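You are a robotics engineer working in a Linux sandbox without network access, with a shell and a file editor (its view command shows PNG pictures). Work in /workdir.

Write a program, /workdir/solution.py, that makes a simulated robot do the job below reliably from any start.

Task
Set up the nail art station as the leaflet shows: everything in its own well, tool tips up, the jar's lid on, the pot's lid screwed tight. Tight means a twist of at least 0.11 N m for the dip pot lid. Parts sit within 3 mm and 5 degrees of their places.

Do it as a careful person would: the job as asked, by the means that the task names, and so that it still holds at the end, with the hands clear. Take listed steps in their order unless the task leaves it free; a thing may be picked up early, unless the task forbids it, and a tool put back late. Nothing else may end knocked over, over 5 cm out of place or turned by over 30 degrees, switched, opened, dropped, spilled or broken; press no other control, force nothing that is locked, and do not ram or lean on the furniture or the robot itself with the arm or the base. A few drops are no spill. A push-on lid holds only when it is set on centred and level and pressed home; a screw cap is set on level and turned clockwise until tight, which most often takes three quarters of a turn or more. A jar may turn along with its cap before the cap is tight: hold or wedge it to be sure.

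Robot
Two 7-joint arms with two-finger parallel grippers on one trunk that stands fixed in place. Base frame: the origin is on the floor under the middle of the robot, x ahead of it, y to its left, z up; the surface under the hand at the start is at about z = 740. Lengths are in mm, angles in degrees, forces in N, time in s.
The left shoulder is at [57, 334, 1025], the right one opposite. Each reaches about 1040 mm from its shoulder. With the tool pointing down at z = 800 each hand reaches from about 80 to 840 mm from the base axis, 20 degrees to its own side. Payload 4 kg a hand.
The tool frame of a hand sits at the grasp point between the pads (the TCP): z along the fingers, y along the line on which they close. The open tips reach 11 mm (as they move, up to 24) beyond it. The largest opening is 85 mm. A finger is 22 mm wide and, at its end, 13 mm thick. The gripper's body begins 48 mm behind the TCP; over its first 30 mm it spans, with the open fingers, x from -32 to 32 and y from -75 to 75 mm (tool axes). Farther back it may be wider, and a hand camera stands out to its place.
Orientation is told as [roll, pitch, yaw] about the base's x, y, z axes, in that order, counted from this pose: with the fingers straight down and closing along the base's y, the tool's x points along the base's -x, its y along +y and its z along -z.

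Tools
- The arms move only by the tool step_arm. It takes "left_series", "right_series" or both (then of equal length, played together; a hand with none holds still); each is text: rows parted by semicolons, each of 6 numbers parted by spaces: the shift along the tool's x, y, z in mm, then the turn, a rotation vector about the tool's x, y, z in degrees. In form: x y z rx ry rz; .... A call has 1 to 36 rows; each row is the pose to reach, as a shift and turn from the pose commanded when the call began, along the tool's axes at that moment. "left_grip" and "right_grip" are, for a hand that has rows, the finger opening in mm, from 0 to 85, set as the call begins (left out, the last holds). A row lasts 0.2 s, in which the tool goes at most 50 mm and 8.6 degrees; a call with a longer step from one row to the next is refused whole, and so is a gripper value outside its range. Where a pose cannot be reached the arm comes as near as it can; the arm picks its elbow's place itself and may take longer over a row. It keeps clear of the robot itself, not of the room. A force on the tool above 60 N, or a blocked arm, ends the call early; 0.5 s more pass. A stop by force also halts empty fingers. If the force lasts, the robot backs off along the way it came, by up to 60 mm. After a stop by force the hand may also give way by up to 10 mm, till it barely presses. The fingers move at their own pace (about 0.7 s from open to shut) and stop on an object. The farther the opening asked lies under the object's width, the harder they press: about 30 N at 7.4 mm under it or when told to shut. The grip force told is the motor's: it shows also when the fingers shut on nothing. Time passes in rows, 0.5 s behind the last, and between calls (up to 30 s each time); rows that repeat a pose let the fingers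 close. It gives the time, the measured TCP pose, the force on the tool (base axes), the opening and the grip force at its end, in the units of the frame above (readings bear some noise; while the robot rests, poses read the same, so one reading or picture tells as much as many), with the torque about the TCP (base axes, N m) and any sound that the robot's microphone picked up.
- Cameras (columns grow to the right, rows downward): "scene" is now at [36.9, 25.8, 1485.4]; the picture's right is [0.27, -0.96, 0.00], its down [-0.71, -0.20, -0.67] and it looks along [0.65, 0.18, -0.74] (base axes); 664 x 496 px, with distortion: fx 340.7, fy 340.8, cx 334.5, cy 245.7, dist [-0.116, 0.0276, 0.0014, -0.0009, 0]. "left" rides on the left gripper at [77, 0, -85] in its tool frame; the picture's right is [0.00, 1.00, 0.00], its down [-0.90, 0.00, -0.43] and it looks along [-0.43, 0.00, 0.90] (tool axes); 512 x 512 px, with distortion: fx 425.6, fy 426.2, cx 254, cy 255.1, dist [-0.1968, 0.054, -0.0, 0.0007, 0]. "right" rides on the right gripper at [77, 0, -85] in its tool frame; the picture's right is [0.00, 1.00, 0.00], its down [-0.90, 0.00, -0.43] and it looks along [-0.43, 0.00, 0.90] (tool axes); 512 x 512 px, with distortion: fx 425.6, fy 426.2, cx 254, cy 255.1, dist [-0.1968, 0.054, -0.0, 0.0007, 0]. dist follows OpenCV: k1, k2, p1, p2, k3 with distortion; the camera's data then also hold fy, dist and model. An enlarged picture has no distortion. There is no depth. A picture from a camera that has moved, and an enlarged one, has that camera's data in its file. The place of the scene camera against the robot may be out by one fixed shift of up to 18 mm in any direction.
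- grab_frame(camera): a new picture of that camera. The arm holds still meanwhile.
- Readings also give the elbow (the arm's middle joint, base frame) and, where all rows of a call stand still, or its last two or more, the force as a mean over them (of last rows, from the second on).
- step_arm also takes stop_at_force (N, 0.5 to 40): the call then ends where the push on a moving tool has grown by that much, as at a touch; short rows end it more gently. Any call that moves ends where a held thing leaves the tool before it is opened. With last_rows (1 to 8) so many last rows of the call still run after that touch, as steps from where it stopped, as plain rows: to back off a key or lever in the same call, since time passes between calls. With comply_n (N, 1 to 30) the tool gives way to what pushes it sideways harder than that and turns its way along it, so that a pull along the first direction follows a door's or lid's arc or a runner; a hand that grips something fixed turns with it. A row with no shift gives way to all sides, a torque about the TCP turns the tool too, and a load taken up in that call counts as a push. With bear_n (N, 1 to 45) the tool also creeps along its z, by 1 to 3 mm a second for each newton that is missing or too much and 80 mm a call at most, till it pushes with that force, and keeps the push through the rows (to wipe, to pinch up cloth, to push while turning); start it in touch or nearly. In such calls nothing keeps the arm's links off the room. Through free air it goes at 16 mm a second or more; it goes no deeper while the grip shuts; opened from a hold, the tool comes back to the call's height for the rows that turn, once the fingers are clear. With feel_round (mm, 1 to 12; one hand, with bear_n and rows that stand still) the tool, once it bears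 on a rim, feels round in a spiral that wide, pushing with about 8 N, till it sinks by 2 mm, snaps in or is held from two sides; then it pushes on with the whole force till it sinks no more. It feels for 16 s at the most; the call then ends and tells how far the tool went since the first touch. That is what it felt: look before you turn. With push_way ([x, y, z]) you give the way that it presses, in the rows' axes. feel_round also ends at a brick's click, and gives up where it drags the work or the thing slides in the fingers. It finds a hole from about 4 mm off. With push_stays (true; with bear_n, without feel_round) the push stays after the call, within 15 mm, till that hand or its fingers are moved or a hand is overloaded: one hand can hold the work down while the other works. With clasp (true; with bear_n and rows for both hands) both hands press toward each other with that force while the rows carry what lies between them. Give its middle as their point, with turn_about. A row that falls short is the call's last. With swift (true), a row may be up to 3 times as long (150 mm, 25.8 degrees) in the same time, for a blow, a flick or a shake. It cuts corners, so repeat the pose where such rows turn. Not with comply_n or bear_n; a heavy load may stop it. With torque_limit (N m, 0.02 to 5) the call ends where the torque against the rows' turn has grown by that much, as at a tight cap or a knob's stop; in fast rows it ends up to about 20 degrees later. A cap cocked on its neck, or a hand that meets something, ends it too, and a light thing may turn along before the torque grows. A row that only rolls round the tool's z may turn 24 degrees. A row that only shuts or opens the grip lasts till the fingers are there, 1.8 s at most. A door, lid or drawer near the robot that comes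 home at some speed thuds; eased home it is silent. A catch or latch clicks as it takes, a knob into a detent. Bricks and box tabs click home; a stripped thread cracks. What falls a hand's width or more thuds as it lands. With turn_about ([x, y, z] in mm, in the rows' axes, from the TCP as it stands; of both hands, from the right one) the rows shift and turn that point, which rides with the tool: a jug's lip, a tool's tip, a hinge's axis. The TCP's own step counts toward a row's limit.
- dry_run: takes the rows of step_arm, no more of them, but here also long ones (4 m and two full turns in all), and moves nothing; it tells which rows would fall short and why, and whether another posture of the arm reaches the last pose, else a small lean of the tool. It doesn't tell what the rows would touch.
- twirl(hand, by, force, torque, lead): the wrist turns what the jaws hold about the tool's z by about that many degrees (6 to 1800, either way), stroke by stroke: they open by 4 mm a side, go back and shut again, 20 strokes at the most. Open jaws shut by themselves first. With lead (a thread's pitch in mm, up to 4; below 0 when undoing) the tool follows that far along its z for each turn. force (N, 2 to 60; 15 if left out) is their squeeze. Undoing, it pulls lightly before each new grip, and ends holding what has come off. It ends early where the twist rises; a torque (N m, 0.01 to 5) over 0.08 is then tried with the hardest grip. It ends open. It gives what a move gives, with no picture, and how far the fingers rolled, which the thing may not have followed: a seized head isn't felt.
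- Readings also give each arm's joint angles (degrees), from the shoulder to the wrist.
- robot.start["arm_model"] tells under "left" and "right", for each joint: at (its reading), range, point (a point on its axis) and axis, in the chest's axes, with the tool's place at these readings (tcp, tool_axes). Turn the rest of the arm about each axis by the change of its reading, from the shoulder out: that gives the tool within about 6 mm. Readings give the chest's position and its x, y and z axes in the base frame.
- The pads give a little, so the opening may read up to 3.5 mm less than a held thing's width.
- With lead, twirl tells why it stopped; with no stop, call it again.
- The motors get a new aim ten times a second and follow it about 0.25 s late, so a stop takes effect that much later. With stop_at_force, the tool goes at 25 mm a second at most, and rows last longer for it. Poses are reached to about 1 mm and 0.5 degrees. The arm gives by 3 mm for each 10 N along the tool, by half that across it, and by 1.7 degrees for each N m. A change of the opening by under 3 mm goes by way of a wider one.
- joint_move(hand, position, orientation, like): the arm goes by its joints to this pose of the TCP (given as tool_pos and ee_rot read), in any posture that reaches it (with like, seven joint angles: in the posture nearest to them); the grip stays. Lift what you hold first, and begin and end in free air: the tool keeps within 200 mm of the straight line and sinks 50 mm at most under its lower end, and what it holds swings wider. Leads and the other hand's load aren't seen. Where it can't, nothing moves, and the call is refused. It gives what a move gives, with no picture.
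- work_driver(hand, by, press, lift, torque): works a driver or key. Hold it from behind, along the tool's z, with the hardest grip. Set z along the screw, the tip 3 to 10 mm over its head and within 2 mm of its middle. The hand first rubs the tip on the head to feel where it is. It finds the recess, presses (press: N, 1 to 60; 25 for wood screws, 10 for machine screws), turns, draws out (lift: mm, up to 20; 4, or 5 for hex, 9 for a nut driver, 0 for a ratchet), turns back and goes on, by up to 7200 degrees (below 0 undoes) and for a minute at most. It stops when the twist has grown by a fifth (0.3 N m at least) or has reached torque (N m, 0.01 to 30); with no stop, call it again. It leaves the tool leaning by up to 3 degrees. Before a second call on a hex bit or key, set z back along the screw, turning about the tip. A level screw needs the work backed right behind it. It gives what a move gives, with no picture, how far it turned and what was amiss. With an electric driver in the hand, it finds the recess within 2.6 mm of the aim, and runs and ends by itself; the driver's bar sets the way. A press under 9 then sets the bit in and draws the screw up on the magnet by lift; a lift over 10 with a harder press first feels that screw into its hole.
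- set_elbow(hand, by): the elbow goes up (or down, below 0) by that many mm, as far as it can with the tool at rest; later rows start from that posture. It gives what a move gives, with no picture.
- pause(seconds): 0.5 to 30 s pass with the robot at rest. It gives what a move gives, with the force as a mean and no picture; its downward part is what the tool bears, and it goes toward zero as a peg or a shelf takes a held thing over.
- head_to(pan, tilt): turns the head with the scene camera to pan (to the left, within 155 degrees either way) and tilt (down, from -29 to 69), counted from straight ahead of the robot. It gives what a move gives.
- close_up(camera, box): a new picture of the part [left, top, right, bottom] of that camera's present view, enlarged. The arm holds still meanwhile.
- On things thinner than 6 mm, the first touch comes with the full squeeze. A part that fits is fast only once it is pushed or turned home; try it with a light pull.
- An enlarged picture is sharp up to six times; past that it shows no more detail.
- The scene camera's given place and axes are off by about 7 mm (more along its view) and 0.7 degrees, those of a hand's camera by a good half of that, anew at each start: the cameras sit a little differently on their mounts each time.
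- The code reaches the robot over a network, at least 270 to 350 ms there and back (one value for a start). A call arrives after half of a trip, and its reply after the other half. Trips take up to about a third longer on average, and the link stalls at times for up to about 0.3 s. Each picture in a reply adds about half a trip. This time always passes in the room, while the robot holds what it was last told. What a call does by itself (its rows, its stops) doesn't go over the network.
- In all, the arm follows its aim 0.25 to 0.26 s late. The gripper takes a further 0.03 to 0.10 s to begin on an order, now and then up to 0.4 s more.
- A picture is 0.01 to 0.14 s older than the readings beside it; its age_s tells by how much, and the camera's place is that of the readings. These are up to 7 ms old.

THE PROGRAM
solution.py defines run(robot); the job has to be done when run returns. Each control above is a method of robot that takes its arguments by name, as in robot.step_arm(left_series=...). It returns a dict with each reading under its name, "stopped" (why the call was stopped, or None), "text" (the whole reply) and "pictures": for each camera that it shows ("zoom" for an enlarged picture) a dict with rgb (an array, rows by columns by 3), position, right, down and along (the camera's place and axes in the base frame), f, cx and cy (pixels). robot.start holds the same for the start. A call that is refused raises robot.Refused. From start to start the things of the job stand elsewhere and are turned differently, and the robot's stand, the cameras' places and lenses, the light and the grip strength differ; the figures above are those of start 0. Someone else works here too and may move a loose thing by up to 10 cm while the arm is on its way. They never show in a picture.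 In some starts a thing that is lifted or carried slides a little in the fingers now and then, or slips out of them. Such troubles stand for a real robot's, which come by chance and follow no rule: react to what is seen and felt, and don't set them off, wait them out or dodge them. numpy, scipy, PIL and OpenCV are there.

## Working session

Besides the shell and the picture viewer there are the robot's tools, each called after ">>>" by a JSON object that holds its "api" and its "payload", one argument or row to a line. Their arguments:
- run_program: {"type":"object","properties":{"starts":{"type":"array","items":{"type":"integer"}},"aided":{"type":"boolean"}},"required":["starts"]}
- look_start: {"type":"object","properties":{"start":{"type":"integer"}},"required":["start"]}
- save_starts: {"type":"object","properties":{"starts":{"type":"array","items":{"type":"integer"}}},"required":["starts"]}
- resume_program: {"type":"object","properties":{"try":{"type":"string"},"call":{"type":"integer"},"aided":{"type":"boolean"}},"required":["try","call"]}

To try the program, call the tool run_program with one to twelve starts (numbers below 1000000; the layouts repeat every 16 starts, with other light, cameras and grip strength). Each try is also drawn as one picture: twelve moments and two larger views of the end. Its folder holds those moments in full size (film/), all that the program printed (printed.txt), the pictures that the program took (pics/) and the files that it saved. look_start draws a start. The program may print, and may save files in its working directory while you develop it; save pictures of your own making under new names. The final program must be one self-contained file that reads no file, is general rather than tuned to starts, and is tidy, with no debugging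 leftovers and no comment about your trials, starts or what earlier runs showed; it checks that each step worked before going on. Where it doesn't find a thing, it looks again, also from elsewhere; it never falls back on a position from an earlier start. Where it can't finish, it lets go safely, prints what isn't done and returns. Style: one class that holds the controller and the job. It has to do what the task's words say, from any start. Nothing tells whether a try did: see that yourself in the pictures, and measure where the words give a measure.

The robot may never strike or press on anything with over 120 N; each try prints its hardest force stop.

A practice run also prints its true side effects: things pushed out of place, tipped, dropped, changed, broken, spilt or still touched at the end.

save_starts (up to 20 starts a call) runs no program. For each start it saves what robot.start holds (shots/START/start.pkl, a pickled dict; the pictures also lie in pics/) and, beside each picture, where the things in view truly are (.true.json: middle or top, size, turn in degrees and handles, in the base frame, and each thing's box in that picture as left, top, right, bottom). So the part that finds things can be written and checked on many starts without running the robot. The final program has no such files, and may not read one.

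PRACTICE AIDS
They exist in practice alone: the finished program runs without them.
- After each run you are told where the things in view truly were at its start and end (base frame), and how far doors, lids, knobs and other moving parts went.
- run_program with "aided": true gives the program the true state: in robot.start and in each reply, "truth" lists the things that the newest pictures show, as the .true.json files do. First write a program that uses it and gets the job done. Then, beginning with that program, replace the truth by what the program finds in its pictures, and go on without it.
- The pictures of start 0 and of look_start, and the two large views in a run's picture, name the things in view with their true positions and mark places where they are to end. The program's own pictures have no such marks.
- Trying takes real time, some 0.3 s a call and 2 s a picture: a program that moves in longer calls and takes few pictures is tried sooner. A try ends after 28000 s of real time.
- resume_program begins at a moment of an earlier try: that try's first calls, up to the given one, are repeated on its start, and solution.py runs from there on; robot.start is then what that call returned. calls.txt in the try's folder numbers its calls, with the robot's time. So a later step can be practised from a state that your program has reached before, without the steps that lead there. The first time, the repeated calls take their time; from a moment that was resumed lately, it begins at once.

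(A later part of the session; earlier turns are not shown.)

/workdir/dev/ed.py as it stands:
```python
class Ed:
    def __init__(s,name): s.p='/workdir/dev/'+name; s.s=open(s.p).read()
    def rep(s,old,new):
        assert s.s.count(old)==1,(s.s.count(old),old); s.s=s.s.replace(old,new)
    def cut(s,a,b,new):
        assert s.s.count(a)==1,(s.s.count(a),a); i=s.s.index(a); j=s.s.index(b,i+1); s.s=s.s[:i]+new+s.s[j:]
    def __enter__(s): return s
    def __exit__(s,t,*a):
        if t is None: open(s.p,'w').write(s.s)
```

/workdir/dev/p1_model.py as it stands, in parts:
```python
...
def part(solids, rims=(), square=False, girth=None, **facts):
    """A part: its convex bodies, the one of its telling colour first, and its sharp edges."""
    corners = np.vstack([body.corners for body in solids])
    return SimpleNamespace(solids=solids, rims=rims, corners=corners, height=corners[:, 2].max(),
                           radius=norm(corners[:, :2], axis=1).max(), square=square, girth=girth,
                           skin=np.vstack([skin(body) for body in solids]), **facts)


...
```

```bash
cd /workdir/dev && ls -la && wc -l p*.py && cat /tmp/e.py
```

```text
total 26128
drwxr-xr-x 3 agent agent     4096 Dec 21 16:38 .
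drwxr-xr-x 7 agent agent     4096 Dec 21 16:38 ..
drwxr-xr-x 2 agent agent     4096 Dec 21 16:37 __pycache__
-rw-r--r-- 1 agent agent  1605109 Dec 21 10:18 a.png
-rw-r--r-- 1 agent agent  1250651 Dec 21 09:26 b.png
-rwxr-xr-x 1 agent agent      300 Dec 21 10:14 build.sh
-rw-r--r-- 1 agent agent     1868 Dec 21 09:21 cam0.py
-rw-r--r-- 1 agent agent        5 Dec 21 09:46 clean.sh
-rw-r--r-- 1 agent agent     1767 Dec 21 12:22 drop.py
-rw-r--r-- 1 agent agent     1119 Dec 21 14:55 drops.py
-rw-r--r-- 1 agent agent      424 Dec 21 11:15 ed.py
-rw-r--r-- 1 agent agent     2814 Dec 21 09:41 fitshape.py
-rw-r--r-- 1 agent agent     2851 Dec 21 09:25 lib0.py
-rw-r--r-- 1 agent agent      464 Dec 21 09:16 list.py
-rw-r--r-- 1 agent agent  1838051 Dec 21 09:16 m0.png
-rw-r--r-- 1 agent agent  1911431 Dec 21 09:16 m1.png
-rw-r--r-- 1 agent agent  1878090 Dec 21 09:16 m2.png
-rw-r--r-- 1 agent agent  1857581 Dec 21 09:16 m3.png
-rw-r--r-- 1 agent agent      610 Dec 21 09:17 mont.py
-rw-r--r-- 1 agent agent 16142200 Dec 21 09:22 obs.pkl
-rw-r--r-- 1 agent agent     4793 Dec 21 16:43 p1_model.py
-rw-r--r-- 1 agent agent     4271 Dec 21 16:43 p2_parts.py
-rw-r--r-- 1 agent agent    24750 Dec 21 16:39 p3_vision.py
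-rw-r--r-- 1 agent agent     4550 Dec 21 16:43 p4_hand.py
-rw-r--r-- 1 agent agent    49491 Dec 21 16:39 p5_robot.py
-rw-r--r-- 1 agent agent     1054 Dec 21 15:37 res.py
-rw-r--r-- 1 agent agent     1155 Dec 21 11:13 show.py
-rw-r--r-- 1 agent agent      386 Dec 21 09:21 t1.py
-rw-r--r-- 1 agent agent      859 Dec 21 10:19 t10.py
-rw-r--r-- 1 agent agent     1746 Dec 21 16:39 t11.py
-rw-r--r-- 1 agent agent     1133 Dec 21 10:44 t12.py
-rw-r--r-- 1 agent agent      572 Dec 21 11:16 t13.py
-rw-r--r-- 1 agent agent      818 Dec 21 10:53 t14.py
-rw-r--r-- 1 agent agent      675 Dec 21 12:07 t15.py
-rw-r--r-- 1 agent agent     1299 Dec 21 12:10 t16.py
-rw-r--r-- 1 agent agent      881 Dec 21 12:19 t17.py
-rw-r--r-- 1 agent agent     1076 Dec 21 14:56 t18.py
-rw-r--r-- 1 agent agent      741 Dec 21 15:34 t19.py
-rw-r--r-- 1 agent agent     2955 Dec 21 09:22 t2.py
-rw-r--r-- 1 agent agent     1304 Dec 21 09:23 t3.py
-rw-r--r-- 1 agent agent     1293 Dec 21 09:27 t4.py
-rw-r--r-- 1 agent agent      855 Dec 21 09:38 t5.py
-rw-r--r-- 1 agent agent      844 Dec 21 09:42 t6.py
-rw-r--r-- 1 agent agent     1262 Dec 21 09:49 t7.py
-rw-r--r-- 1 agent agent     1061 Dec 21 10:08 t8.py
-rw-r--r-- 1 agent agent     1499 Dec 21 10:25 t9.py
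-rw-r--r-- 1 agent agent     5638 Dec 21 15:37 tail.py
-rw-r--r-- 1 agent agent     2444 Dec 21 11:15 v.py
  140 p1_model.py
   71 p2_parts.py
  470 p3_vision.py
   98 p4_hand.py
  952 p5_robot.py
 1731 total
exec(open('/workdir/dev/ed.py').read())
with Ed('p1_model.py') as e:
    e.rep('''def ramp(''','''def levelled(pose):
    """The nearest pose that is upright, upside down or on its side."""
    axis = pose[:3, 2]
    wanted = axis * ([0, 0, 1] if abs(axis[2]) > 0.7 else [1, 1, 0])
    return pose @ turn(*np.degrees(np.cross(axis, wanted / norm(wanted)) @ pose[:3, :3]))


def ramp(''')
with Ed('p2_parts.py') as e:
    e.rep('''lathe("beech", (12.7, 6.7), (28.5, 8), (30, 5.7))],
                    [ring(12.7, 27)],''','''lathe("beech", (12.7, 6.7), (28.5, 8), (30, 5.7)),
                     lathe(None, (0, 22), (7.4, 22.8))],
                    [ring(12.7, 27)],''')
with Ed('p4_hand.py') as e:
    e.cut("@lru_cache(maxsize=None)\ndef grasp_on","@lru_cache\ndef hand_solids",'''@lru_cache(maxsize=None)
def grasp_on(name, yaw, lean=0, hold=None):
    """A hand's pose in a part's frame: on its upper end, or across it at a hold (a height and its width)."""
    model, slant = PARTS[name], np.radians(abs(lean))
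    if hold:
        return hand_pose([0, 0, hold[0]], yaw, lean) @ shift(z=8 - fingertip(hold[1]))
    height = max(model.tips + 8, 2.5 + 8 * np.cos(slant) + 11 * np.sin(slant))
    return hand_pose([0, 0, height], yaw, lean) @ shift(z=8 - fingertip(model.width))


''')
    e.rep('''def attitude_of(''','''def drawn_in(shoulder, pose):
    """A pose with the fingers down that is near this one, and no harder to reach."""
    spot = min(apply(pose, [[0, 0, 0], [0, 0, -WRIST]]), key=lambda spot: norm((spot - shoulder)[:2]))
    return hand_pose([*spot[:2], pose[2, 3]], attitude_of(pose)[0])


def attitude_of(''')
with Ed('p2_parts.py') as e:
    e.rep("def part(solids, rims=(), square=False, girth=None, **facts):","def part(solids, rims=(), square=False, mouth=None, **facts):")
    e.rep('''"""A part: its convex bodies, the one of its telling colour first, and its sharp edges."""''','''"""A part: its convex bodies, the one of its telling colour first, and its sharp edges.

    The mouth is one more edge, the inner one of a hollow end.
    """''')
    e.rep("return SimpleNamespace(solids=solids, rims=rims, corners=corners, height=corners[:, 2].max(),","rims = rims if mouth is None else [*rims, mouth]\n    return SimpleNamespace(solids=solids, rims=rims, corners=corners, height=corners[:, 2].max(),")
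    e.rep("square=square, girth=girth,","square=square, mouth=mouth,")
    e.rep("period=90 if power > 2 else None, waist=17, girth=2 * size)","period=90 if power > 2 else None, holds=((17, 2 * size), (50, 21), (66, 20)))")
    e.rep("period=period, waist=48, girth=8)","period=period, holds=((48, 8), (12, 8), (30, 8), (66, 8), (88, 8)))")
    e.rep("# waist and girth: the same for a part that is gripped from the side or from below.","# holds: such heights and widths for a grip from the side or from below; the first is its waist.")
    e.rep("[ring(58, 26), ring(58, 23.1)],\n                tips=34, width=52, period=None, waist=14, girth=52)","[ring(58, 26)], mouth=ring(58, 23.1),\n                tips=34, width=52, period=None, holds=((14, 52), (29, 52), (44, 52)))")
    e.rep("square=True, tips=32, width=50, period=180, waist=14, girth=50),\n","square=True, tips=32, width=50, period=180, holds=((14, 50), (28, 50), (42, 50))),\n")
    e.rep("waist=10, girth=54)","holds=((10, 54), (22, 16)))")
    e.rep("[ring(14, 22.7)],\n                    tips=3.5, width=47, period=None, waist=6, girth=47)","[ring(14, 22.7)],\n                    mouth=ring(0, 21), tips=3.5, width=47, period=None, holds=((6, 47),))")
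    e.rep("[ring(18, 28.3), ring(18, 24.9)],\n                   tips=11, width=56, period=360, waist=9, girth=56)","[ring(18, 28.3)], mouth=ring(18, 24.9),\n                   tips=11, width=56, period=360, holds=((9, 56),))")
    e.rep("period=180, waist=14, girth=50)\nTOOLS","period=180, holds=((14, 50),))\nTOOLS")
with Ed('p3_vision.py') as e:
    e.s=e.s.replace("model.girth","girth(model)")
    e.rep('''def lying(model''','''def girth(model):
    return model.holds[0][1]


def lying(model''')
    e.rep('''def best_of(''','''def right_way_up(views, model, fit, blockers):
    """This fit or the one end over end, whichever has the part's mouth where the pictures show one."""
    if model.mouth is None:
        return fit
    middle, mouth = model.solids[0].middle, SimpleNamespace(**{**vars(model), "rims": [model.mouth]})
    turned = refine_freely(views, model, fit.pose @ shift(*middle) @ turn(x=180) @ shift(*-middle), blockers, reach=2)

    def evidence(fit):
        shown = []
        for view in views:
            edges = outline(view, mouth, fit.pose, blockers)
            marks = measure(view, edges, fit.pose, 2.0)
            shown += list((marks.weight * (abs(misfit(marks, fit.pose, 0)) < 1.2))[edges.owners < 0])
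        return (sum(shown) + 8) / (len(shown) + 20)

    chosen = max(fit, turned, key=evidence) if turned.score > fit.score - 0.2 else fit
    return SimpleNamespace(pose=chosen.pose, score=max(fit.score, chosen.score), support=chosen.support)


def best_of(''')
with Ed('p5_robot.py') as e:
    e.cut('''    def route(self''','''        groups = [(self.bodies''','''    def path(self, hand, goal):
        """Poses on the way to a goal that keep the wrist off its stops, with the fingers down in between if need be."""
        start, shoulder, pace = self.tool(hand), self.shoulders[hand], 20 if hand in self.held else 40
        for first, last in ((start, goal), (drawn_in(shoulder, start), drawn_in(shoulder, goal))):
            head, tail = [start, *line(start, first, pace)], line(last, goal, pace)
            roll = 180 - SIDES[hand] * self.readings[f"{hand}_joint angles"][6]
            for pose in [*head, *between(first, last, 24), *tail]:
                roll += wrap(posture(shoulder, pose)[2] - roll)
            poses = [*head, *line(first, last, pace, -360 * (roll // 360)), *tail]
            stretch, bend, _ = np.max([posture(shoulder, pose) for pose in poses], axis=0)
            if stretch < 722 and bend < 112:
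                break
        return poses

    def route(self, hand, goal, width):
        """Poses that lead a hand over everything to a spot above the goal; a load stays as low as it can."""
        path = self.path(hand, goal)
''')
    e.rep("abs(tilt_of(start) - tilt_of(goal)) < 20)","np.ptp([tilt_of(pose) for pose in path]) < 20)")
    e.rep("if not low or pose is start:","if not low or pose is path[0]:")
    e.rep("""        for one, other in zip([poses[0], *poses], poses):""","""        for one, other in zip(poses, poses[1:]):""")
    e.rep("""        for first in range(0, len(poses), 30):
            back = inv(self.tool(hand))
""","""        for first in range(0, len(poses), 30):
            back = inv(self.tool(hand))
            if first and norm((back @ poses[first - 1])[:3, 3]) > 15:
                raise Setback("the arm fell short")
""")
    # search
    e.cut("""        fit = best_of([])
        for cloud""","""    def views_round""",'''        fit = self.find(views, name, around(spot, 140))
        fit.score += 0.08       # a thing at rest is most often level
        for cloud in patches(views, model, around(spot, 140), self.desk, blockers):
            if fit.score < SEEN + 0.3:
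                fits = find_anyhow(views, model, cloud, self.organiser, blockers)
                fit = best_of([fit, *(other for other in fits if self.vacant(name, other.pose))])
        if fit.score < SEEN + 0.08:
            return False
        pose = right_way_up(views, model, fit, blockers).pose
        if tilt_of(pose) < 5:
            pose = polish(views, model, levelled(pose), blockers, reach=3, rise=2).pose
        self.places[name] = pose
        return True

''')
    e.rep('''"""The best fit of a part in this area: a tool on the rest or the desk, anything else upright on the desk."""''','''"""The best fit of a part in this area: a tool on the rest or the desk, anything else upright."""''')
    e.rep("""            fits = find_upright(views, model, area, self.desk, blockers)
""","""            fits = find_upright(views, model, area, self.desk, blockers)
            if name in self.last_seen:
                fits += [fit for fit in find_upright(views, model, area, self.desk + TOP, blockers)
                         if sunk(self.organiser, fit.pose[None, :3, 3]) > -30]
""")
    # grasps
    e.cut("    def grasp_at(","    def settings(",'''    def drawn_back(self, pose, grasp, width):
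        """A grasp on a part at this pose, drawn back to keep the fingertips off what is under it, and by how much."""
        tips = apply(pose @ grasp, np.vstack([pad.corners for pad in self.bodies(width)[:2]]))
        room = min(tips[:, 2].min() - self.desk, gap(ORGANISER.solids, self.organiser, tips))
        back = max(1.5 - room, 0) / abs((pose @ grasp)[2, 2])
        return grasp @ shift(z=-back), back

''')
    e.cut("    def pickings(","    def plan(",'''    def pickings(self, name, pose, anyhow=False):
        """The ways to pick a part up at this pose, the cheapest first; with anyhow, those that only free it."""
        model, points, ways = self.models[name], self.obstacles(name), []
        if anyhow:
            grips = list(product(range(-135, 136, 15), model.holds))
        else:
            grips = [(lean, model.holds[0] if abs(lean) > STEEP else None) for lean in range(-165, 166, 15)
                     if abs(lean) > STEEP or name not in TOOLS or tilt_of(pose) < 80]
        for yaw, (lean, hold) in product(range(0, 360, 90 if model.square else 15), grips):
            ideal, width = grasp_on(name, yaw, lean, hold), hold[1] if hold else model.width
            slant, roll = 180 - tilt_of(pose @ ideal), abs((pose @ ideal)[2, 1])
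            if slant > 52 or roll > (0.72 if model.square or anyhow else 0.14) or (hold and abs(lean) < 45):
                continue
            grasp, back = self.drawn_back(pose, ideal, width)
            goal = pose @ grasp
            for hand in SIDES:
                if back > 6.5 or strain(self.shoulders[hand], self.lookout(goal)) == np.inf:
                    continue
                cost, more = min((self.cost_of(hand, goal, width + more, points, more / 7) + extra, more)
                                 for more, extra in ((20, 0), (8, 30), (5, 60)))
                change = vector_of(inv(self.tool(hand)) @ goal)
                cost += slant * (2 if hold else 1) + back + norm(change[3:]) / 40 + norm(change[:3]) / 150
                cost += 40 * sum(norm(vector_of(inv(snag) @ goal)) < 12 for snag in self.snags)
                passed = bool(hold) and not anyhow
                if passed:
                    cost += strain(self.shoulders[hand], self.meeting(hand, inv(grasp)))
                if cost < np.inf:
                    ways.append(SimpleNamespace(hand=hand, lean=lean, ideal=ideal, grasp=grasp, back=back, cost=cost,
                                                width=width, opening=width + more, passed=passed, direct=False))
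        return sorted(ways, key=lambda way: way.cost)

''')
    e.rep("""            if abs(way.lean) > STEEP:
                way.cost +=""","""            if way.passed:
                way.cost +=""")
    e.rep("""        way = self.plan(name, pose, slack) or next(iter(self.pickings(name, pose)), None)
        if way is None:
            self.lose(name, pose)
            self.mirages.append((name, pose))
            raise Setback("no hand can get hold of it")
        return way
""","""        way = self.plan(name, pose, slack)
        ways = [way] if way else self.pickings(name, pose) or self.pickings(name, pose, anyhow=True)
        if not ways:
            self.lose(name, pose)
            self.mirages.append((name, pose))
            raise Setback("no hand can get hold of it")
        return ways[0]
""")
    e.rep("""        self.mirages = []  ""","""        self.snags = []         # a hand's poses for grips that came to nothing
        self.mirages = []  """)
    e.rep("""        model, way = self.models[name], self.choose(name)
        self.reach_out(way.hand, self.lookout(self.places[name] @ way.grasp), way.opening)
        view = self.look(way.hand)
        self.sight(view, name)
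        self.sight_neighbours(view, name)
        self.read_turn(view, name)
        way = self.choose(name)
        hand, goal = way.hand, self.places[name] @ way.grasp
""","""        model, way = self.models[name], self.choose(name)
        self.snags.append(self.places[name] @ way.grasp)
        self.reach_out(way.hand, self.lookout(self.snags[-1]), way.opening)
        view = self.look(way.hand)
        self.sight(view, name)
        self.sight_neighbours(view, name)
        self.read_turn(view, name)
        self.snags.pop()
        way = self.choose(name)
        hand, goal = way.hand, self.places[name] @ way.grasp
        self.snags.append(goal)
""")
    e.rep("self.grasp_at(name, self.places[name], way.yaw, way.lean)[0]","self.drawn_back(self.places[name], way.ideal, way.width)[0]")
    e.rep("""        self.close(hand, name, fit.pose, way.width)
""","""        self.close(hand, name, fit.pose, way.width)
        self.snags.pop()
""")
    e.rep("for wanted in (90,) if name in TOOLS else (0, 90, 180):","for wanted in (90,) if name in TOOLS else (0, 90, 180) if model.height > 40 else (0, 180):")
    e.rep("""                    pose = hand_pose([0, 0, 0], yaw, lean) @ inside
""","""                    pose = hand_pose([0, 0, 0], yaw, lean) @ inside
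                    pose = levelled(pose) if abs(tilts[lean] - wanted) < 6 else pose
""")
    e.rep("""            raise Setback("there is nothing under it")
        self.release(hand)

    def put_aside""","""            raise Setback("there is nothing under it")
        self.release(hand)

    def put_aside""")
    e.rep("""        self.relayed.add(name)
""","""        self.relayed.add(name)
        self.places[name] = pose
""")
    e.rep('''    def hand_over(self, giver):''','''    def meeting(self, giver, inside, most=90):
        """The pose in which a hand holds a part out to the other; the two lean alike, or this one by so much at most."""
        side, way, lean = SIDES[giver], np.sign(inside[0, 2]), (180 - tilt_of(inside)) / 2
        return hand_pose([450, 70 * side, self.desk + 225], 90 * side * way, -min(lean, most) * way)

    def hand_over(self, giver):''')
    e.cut("        taker, side = OTHER[giver]","        self.sight_load(giver",'''        name, inside, _ = self.held[giver]
        taker, model = OTHER[giver], self.models[name]
        self.reach_out(giver, self.meeting(giver, inside, most=46))
        self.settle(giver, self.meeting(giver, inside), within=3.0)
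''')
    e.rep("self.grip(giver, model.girth + 24)","self.grip(giver, girth(model) + 24)")
    e.rep("if abs(way.lean) > STEEP and (way.direct or name not in TOOLS):","if way.passed and (way.direct or name not in TOOLS):")
```

```bash
cd /workdir/dev && cat p1_model.py p2_parts.py
```

```text
"""Sets up the nail art station as its leaflet shows.

Lengths are in mm and angles in degrees.  A pose is a 4 x 4 matrix; a part's own frame has its
origin in the middle of its underside and z along its axis.
"""
from contextlib import suppress
from functools import lru_cache
from itertools import islice, product
from types import SimpleNamespace

import cv2
import numpy as np
from scipy.ndimage import maximum_filter1d
from scipy.spatial import ConvexHull, cKDTree
from scipy.spatial.transform import Rotation

# ---------------------------------------------------------------------------------- geometry

UP = np.array([0.0, 0.0, 1.0])
inv = np.linalg.inv
norm = np.linalg.norm


def shift(x=0.0, y=0.0, z=0.0):
    pose = np.eye(4)
    pose[:3, 3] = x, y, z
    return pose


def turn(x=0.0, y=0.0, z=0.0):
    """The turn by a rotation vector."""
    pose = np.eye(4)
    pose[:3, :3] = Rotation.from_rotvec([x, y, z], degrees=True).as_matrix()
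    return pose


def step(vector):
    """The pose for a shift and a rotation vector."""
    return shift(*vector[:3]) @ turn(*vector[3:])


def vector_of(pose):
    return np.r_[pose[:3, 3], Rotation.from_matrix(pose[:3, :3]).as_rotvec(degrees=True)]


def apply(pose, points):
    return np.asarray(points, float) @ pose[:3, :3].T + pose[:3, 3]


def wrap(angle, period=360.0):
    return (angle + period / 2) % period - period / 2


def bearing(way):
    return np.degrees(np.arctan2(way[1], way[0]))


def angle_between(a, b):
    return np.degrees(np.arctan2(norm(np.cross(a, b)), np.dot(a, b)))


def tilt_of(pose):
    return angle_between(pose[:3, 2], UP)


def levelled(pose):
    """The nearest pose that is upright, upside down or on its side."""
    axis = pose[:3, 2]
    wanted = axis * ([0, 0, 1] if abs(axis[2]) > 0.7 else [1, 1, 0])
    return pose @ turn(*np.degrees(np.cross(axis, wanted / norm(wanted)) @ pose[:3, :3]))


def ramp(value, zero, one):
    return np.clip((value - zero) / (one - zero), 0.0, 1.0)


def grid(reach, pitch):
    """Level offsets within a circle."""
    line = np.arange(-(reach // pitch), reach // pitch + 1) * pitch
    spots = np.stack(np.meshgrid(line, line, [0.0]), -1).reshape(-1, 3)
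    return spots[norm(spots, axis=1) <= reach + 1e-6]


# ------------------------------------------------------------------------------------ shapes


def ring(z, size, power=2.0, centre=(0.0, 0.0)):
    """A level circle; with a higher power, a square with rounded corners."""
    angle = np.linspace(0, 2 * np.pi, 40, endpoint=False)
    cos, sin = np.cos(angle), np.sin(angle)
    radius = size / (abs(cos) ** power + abs(sin) ** power) ** (1 / power)
    return np.c_[centre[0] + radius * cos, centre[1] + radius * sin, 0 * angle + z]


def rectangle(z, half_x, half_y, centre=(0.0, 0.0)):
    signs = np.array([[1, 1], [-1, 1], [-1, -1], [1, -1]])
    return np.c_[signs * [half_x, half_y] + centre, [z] * 4]


def solid(colour, *loops):
    """The convex body round these loops of points."""
    corners = np.vstack(loops).astype(float)
    hull = ConvexHull(corners)
    middle = (corners.min(0) + corners.max(0)) / 2
    return SimpleNamespace(colour=colour, corners=corners, faces=corners[hull.simplices], middle=middle,
                           planes=np.unique(hull.equations.round(4), axis=0),
                           reach=norm(corners - middle, axis=1).max())


def lathe(colour, *profile):
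    return solid(colour, *(ring(*section) for section in profile))


def skin(body):
    """Points spread over a body's surface."""
    pitch = np.clip(body.reach / 8, 6, 12)
    count = int(2 * body.reach / pitch) + 1
    shares = np.array([(a, b, count - a - b) for a in range(count + 1) for b in range(count + 1 - a)])
    points = np.vstack([body.corners, *(shares / count @ body.faces)])
    return points[np.unique(np.round(points / pitch), axis=0, return_index=True)[1]]


def part(solids, rims=(), square=False, girth=None, **facts):
    """A part: its convex bodies, the one of its telling colour first, and its sharp edges."""
    corners = np.vstack([body.corners for body in solids])
    return SimpleNamespace(solids=solids, rims=rims, corners=corners, height=corners[:, 2].max(),
                           radius=norm(corners[:, :2], axis=1).max(), square=square, girth=girth,
                           skin=np.vstack([skin(body) for body in solids]), **facts)


def gap(bodies, pose, points):
    """The least distance, or somewhat less, from these points to the bodies at this pose."""
    local, least = apply(inv(pose), points), 50.0
    for body in bodies:
        near = local[(abs(local - body.middle) < body.reach + least).all(1)]
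        if len(near):
            least = min(least, (near @ body.planes[:, :3].T + body.planes[:, 3]).max(1).min())
    return least


# ------------------------------------------------------------------------------- the station

DESK = 740.0        # the desk's height until it has been measured
WORK_AREA = (230, 920, -540, 680)
TOP = 34.0          # the organiser's height
WELLS = {           # middle, half size and depth of each well in the organiser's frame
    "jar": (-32.3, 40.4, 27.2, 20), "pot": (-110.0, 40.4, 26.3, 22),
    "saucer": (107.3, -39.8, 29.2, 7), "cocoa": (39.6, -41.6, 16.2, 18),
    "jade": (-12.4, -41.5, 16.3, 18), "ivory": (-64.4, -41.5, 16.3, 18),
    "amber": (-118.0, -41.5, 18.7, 18), "flat brush": (119.6, 45.2, 4.9, 27.5),
    "striping brush": (79.6, 45.2, 4.9, 27.5), "marbling tool": (39.6, 45.2, 4.9, 27.5),
}
ORGANISER = part(
    [solid("wood", rectangle(0, 150, 80), rectangle(TOP, 150, 80))],
    [rectangle(TOP, size, size, (x, y)) if name in ("pot", "jade", "ivory") else ring(TOP, size, 2, (x, y))
     for name, (x, y, size, _) in WELLS.items()], square=True)
LEAFLET = part([solid("paper", rectangle(0, 210, 1.5), rectangle(265, 210, 1.5, (0, 135)))], square=True)
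REST = part([solid(None, rectangle(0, 36, 56), rectangle(18, 36, 56))])


def sunk(organiser, points):
    """How deep the deepest of these points lies in the desk or the organiser, with some leeway at edges."""
    x, y, z = np.moveaxis(apply(inv(organiser), points), -1, 0)
    surface = TOP * ((abs(x) < 147) & (abs(y) < 77))
    for a, b, size, depth in WELLS.values():
        surface = surface - depth * (np.maximum(abs(x - a), abs(y - b)) < size + 3)
    return (surface - z).max(-1)


def bottle(colour, cap, size, power):
    body = lathe(colour, (4, size, power), (27.5, size, power), (33, size - 1.4, power), (36.4, 11.5))
    return part([body, lathe(cap, (36.4, 10.85), (73, 9.7), (76, 9))], [ring(76, 9)], square=power > 2,
                tips=43, width=21, period=90 if power > 2 else None, waist=17, girth=2 * size)


def tool(colour, length, period=None):
    head = [lathe("steel", (100, 3.9), (105, 3.8), (118, 2.3)), lathe(None, (118, 1.5), (length, 1))]
    return part([lathe(colour, (0, 2.8), (2, 3.9), (100, 3.9)), *head],
                tips=77, width=8, period=period, waist=48, girth=8)


# tips: how far above its underside a part is gripped, and width: how wide it is there.
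# waist and girth: the same for a part that is gripped from the side or from below.
# period: the turn after which it looks the same in the leaflet (None: any turn).
PARTS = {
    "jar": part([lathe("purple", (0, 25.3), (1.2, 26), (58, 26))], [ring(58, 26), ring(58, 23.1)],
                tips=34, width=52, period=None, waist=14, girth=52),
    "pot": part([lathe("teal", (0, 24.1, 5), (1.6, 25, 5), (50.5, 25, 5), (54.4, 22.4, 5)),
                 lathe("teal", (54.4, 19.4), (64, 19.4))], [ring(64, 19.4), ring(63.5, 17.5)],
                square=True, tips=32, width=50, period=180, waist=14, girth=50),
    "jar lid": part([lathe("beech", (7.4, 27), (12.7, 27)), lathe("beech", (12.7, 6.7), (28.5, 8), (30, 5.7)),
                     lathe(None, (0, 22), (7.4, 22.8))],
                    [ring(12.7, 27)], tips=16.5, width=16, period=None, waist=10, girth=54),
    "pot lid": part([lathe("pink", (0, 23.8), (12.3, 23.8), (14, 22.7))], [ring(14, 22.7)],
                    tips=3.5, width=47, period=None, waist=6, girth=47),
    "saucer": part([lathe("cream", (2, 28.3), (18, 28.3))], [ring(18, 28.3), ring(18, 24.9)],
                   tips=11, width=56, period=360, waist=9, girth=56),
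    "cocoa": bottle("brown", "white", 15, 2),
    "jade": bottle("green", "white", 15, 4.1),
    "ivory": bottle("cream", "black", 15, 4.1),
    "amber": bottle("orange", "black", 17.5, 2),
    "flat brush": tool("yellow", 131, 180),
    "striping brush": tool("blue", 140),
    "marbling tool": tool("red", 134),
}
LABELS = [np.array([(-15, y, 26), (15, y, 26), (15, y, 48.5), (-15, y, 48.5)]) for y in (-25, 25)]
CLOSED_POT = part([PARTS["pot"].solids[0], lathe("pink", (55, 23.8), (67.3, 23.8), (69, 22.7))],
                  [ring(69, 22.7), *LABELS], square=True, tips=32, width=50, period=180, waist=14, girth=50)
TOOLS = ("flat brush", "striping brush", "marbling tool")
LIDS = {"jar lid": ("jar", 51.0), "pot lid": ("pot", 55.0)}     # what each closes, and at which height
```

```bash
cd /workdir/dev && cp -r /workdir/dev /tmp/dev_backup_$(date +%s) && python - <<'EOF'
s=open('/tmp/e.py').read()
i=s.index("with Ed('p2_parts.py') as e:\n    e.rep(\"def part(")
rest=s[i:]
a=rest.index('    e.rep("period=90 if power')
new="exec(open('/workdir/dev/ed.py').read())\n"+rest[:a].replace("p2_parts.py","p1_model.py")+"with Ed('p2_parts.py') as e:\n"+rest[a:]
open('/tmp/e2.py','w').write(new)
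EOF
cat ed.py; python /tmp/e2.py; grep -n "waist\|girth\|grasp_at" p*.py
```

```text
class Ed:
    def __init__(s,name): s.p='/workdir/dev/'+name; s.s=open(s.p).read()
    def rep(s,old,new):
        assert s.s.count(old)==1,(s.s.count(old),old); s.s=s.s.replace(old,new)
    def cut(s,a,b,new):
        assert s.s.count(a)==1,(s.s.count(a),a); i=s.s.index(a); j=s.s.index(b,i+1); s.s=s.s[:i]+new+s.s[j:]
    def __enter__(s): return s
    def __exit__(s,t,*a):
        if t is None: open(s.p,'w').write(s.s)
p2_parts.py:43:# holds: such heights and widths for a grip from the side or from below; the first is its waist.
p3_vision.py:369:def girth(model):
p3_vision.py:375:    return pose @ shift(-model.solids[0].middle[2], 0, girth(model) / 2) @ turn(y=90) @ turn(z=90)
p3_vision.py:388:    box = np.array([-1, 1, 0, 0]) * model.solids[0].middle[2] + np.array([0, 0, -1, 1]) * girth(model) / 2
p3_vision.py:389:    spots = sheet(area, 2.0, height + girth(model) / 2)
p3_vision.py:391:    return [refine_level(views, model, lying(model, pose @ shift(z=-girth(model) / 2) @ turn(z=yaw)),
p3_vision.py:400:        like, size = likeness(view, model.solids[0].colour), girth(model) * pixels_per_mm(view, spots.mean(0))
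p5_robot.py:734:        """Passes a part that is held round its waist to the other hand, which takes it by its upper end.
p5_robot.py:754:        self.grip(giver, girth(model) + 24)
```

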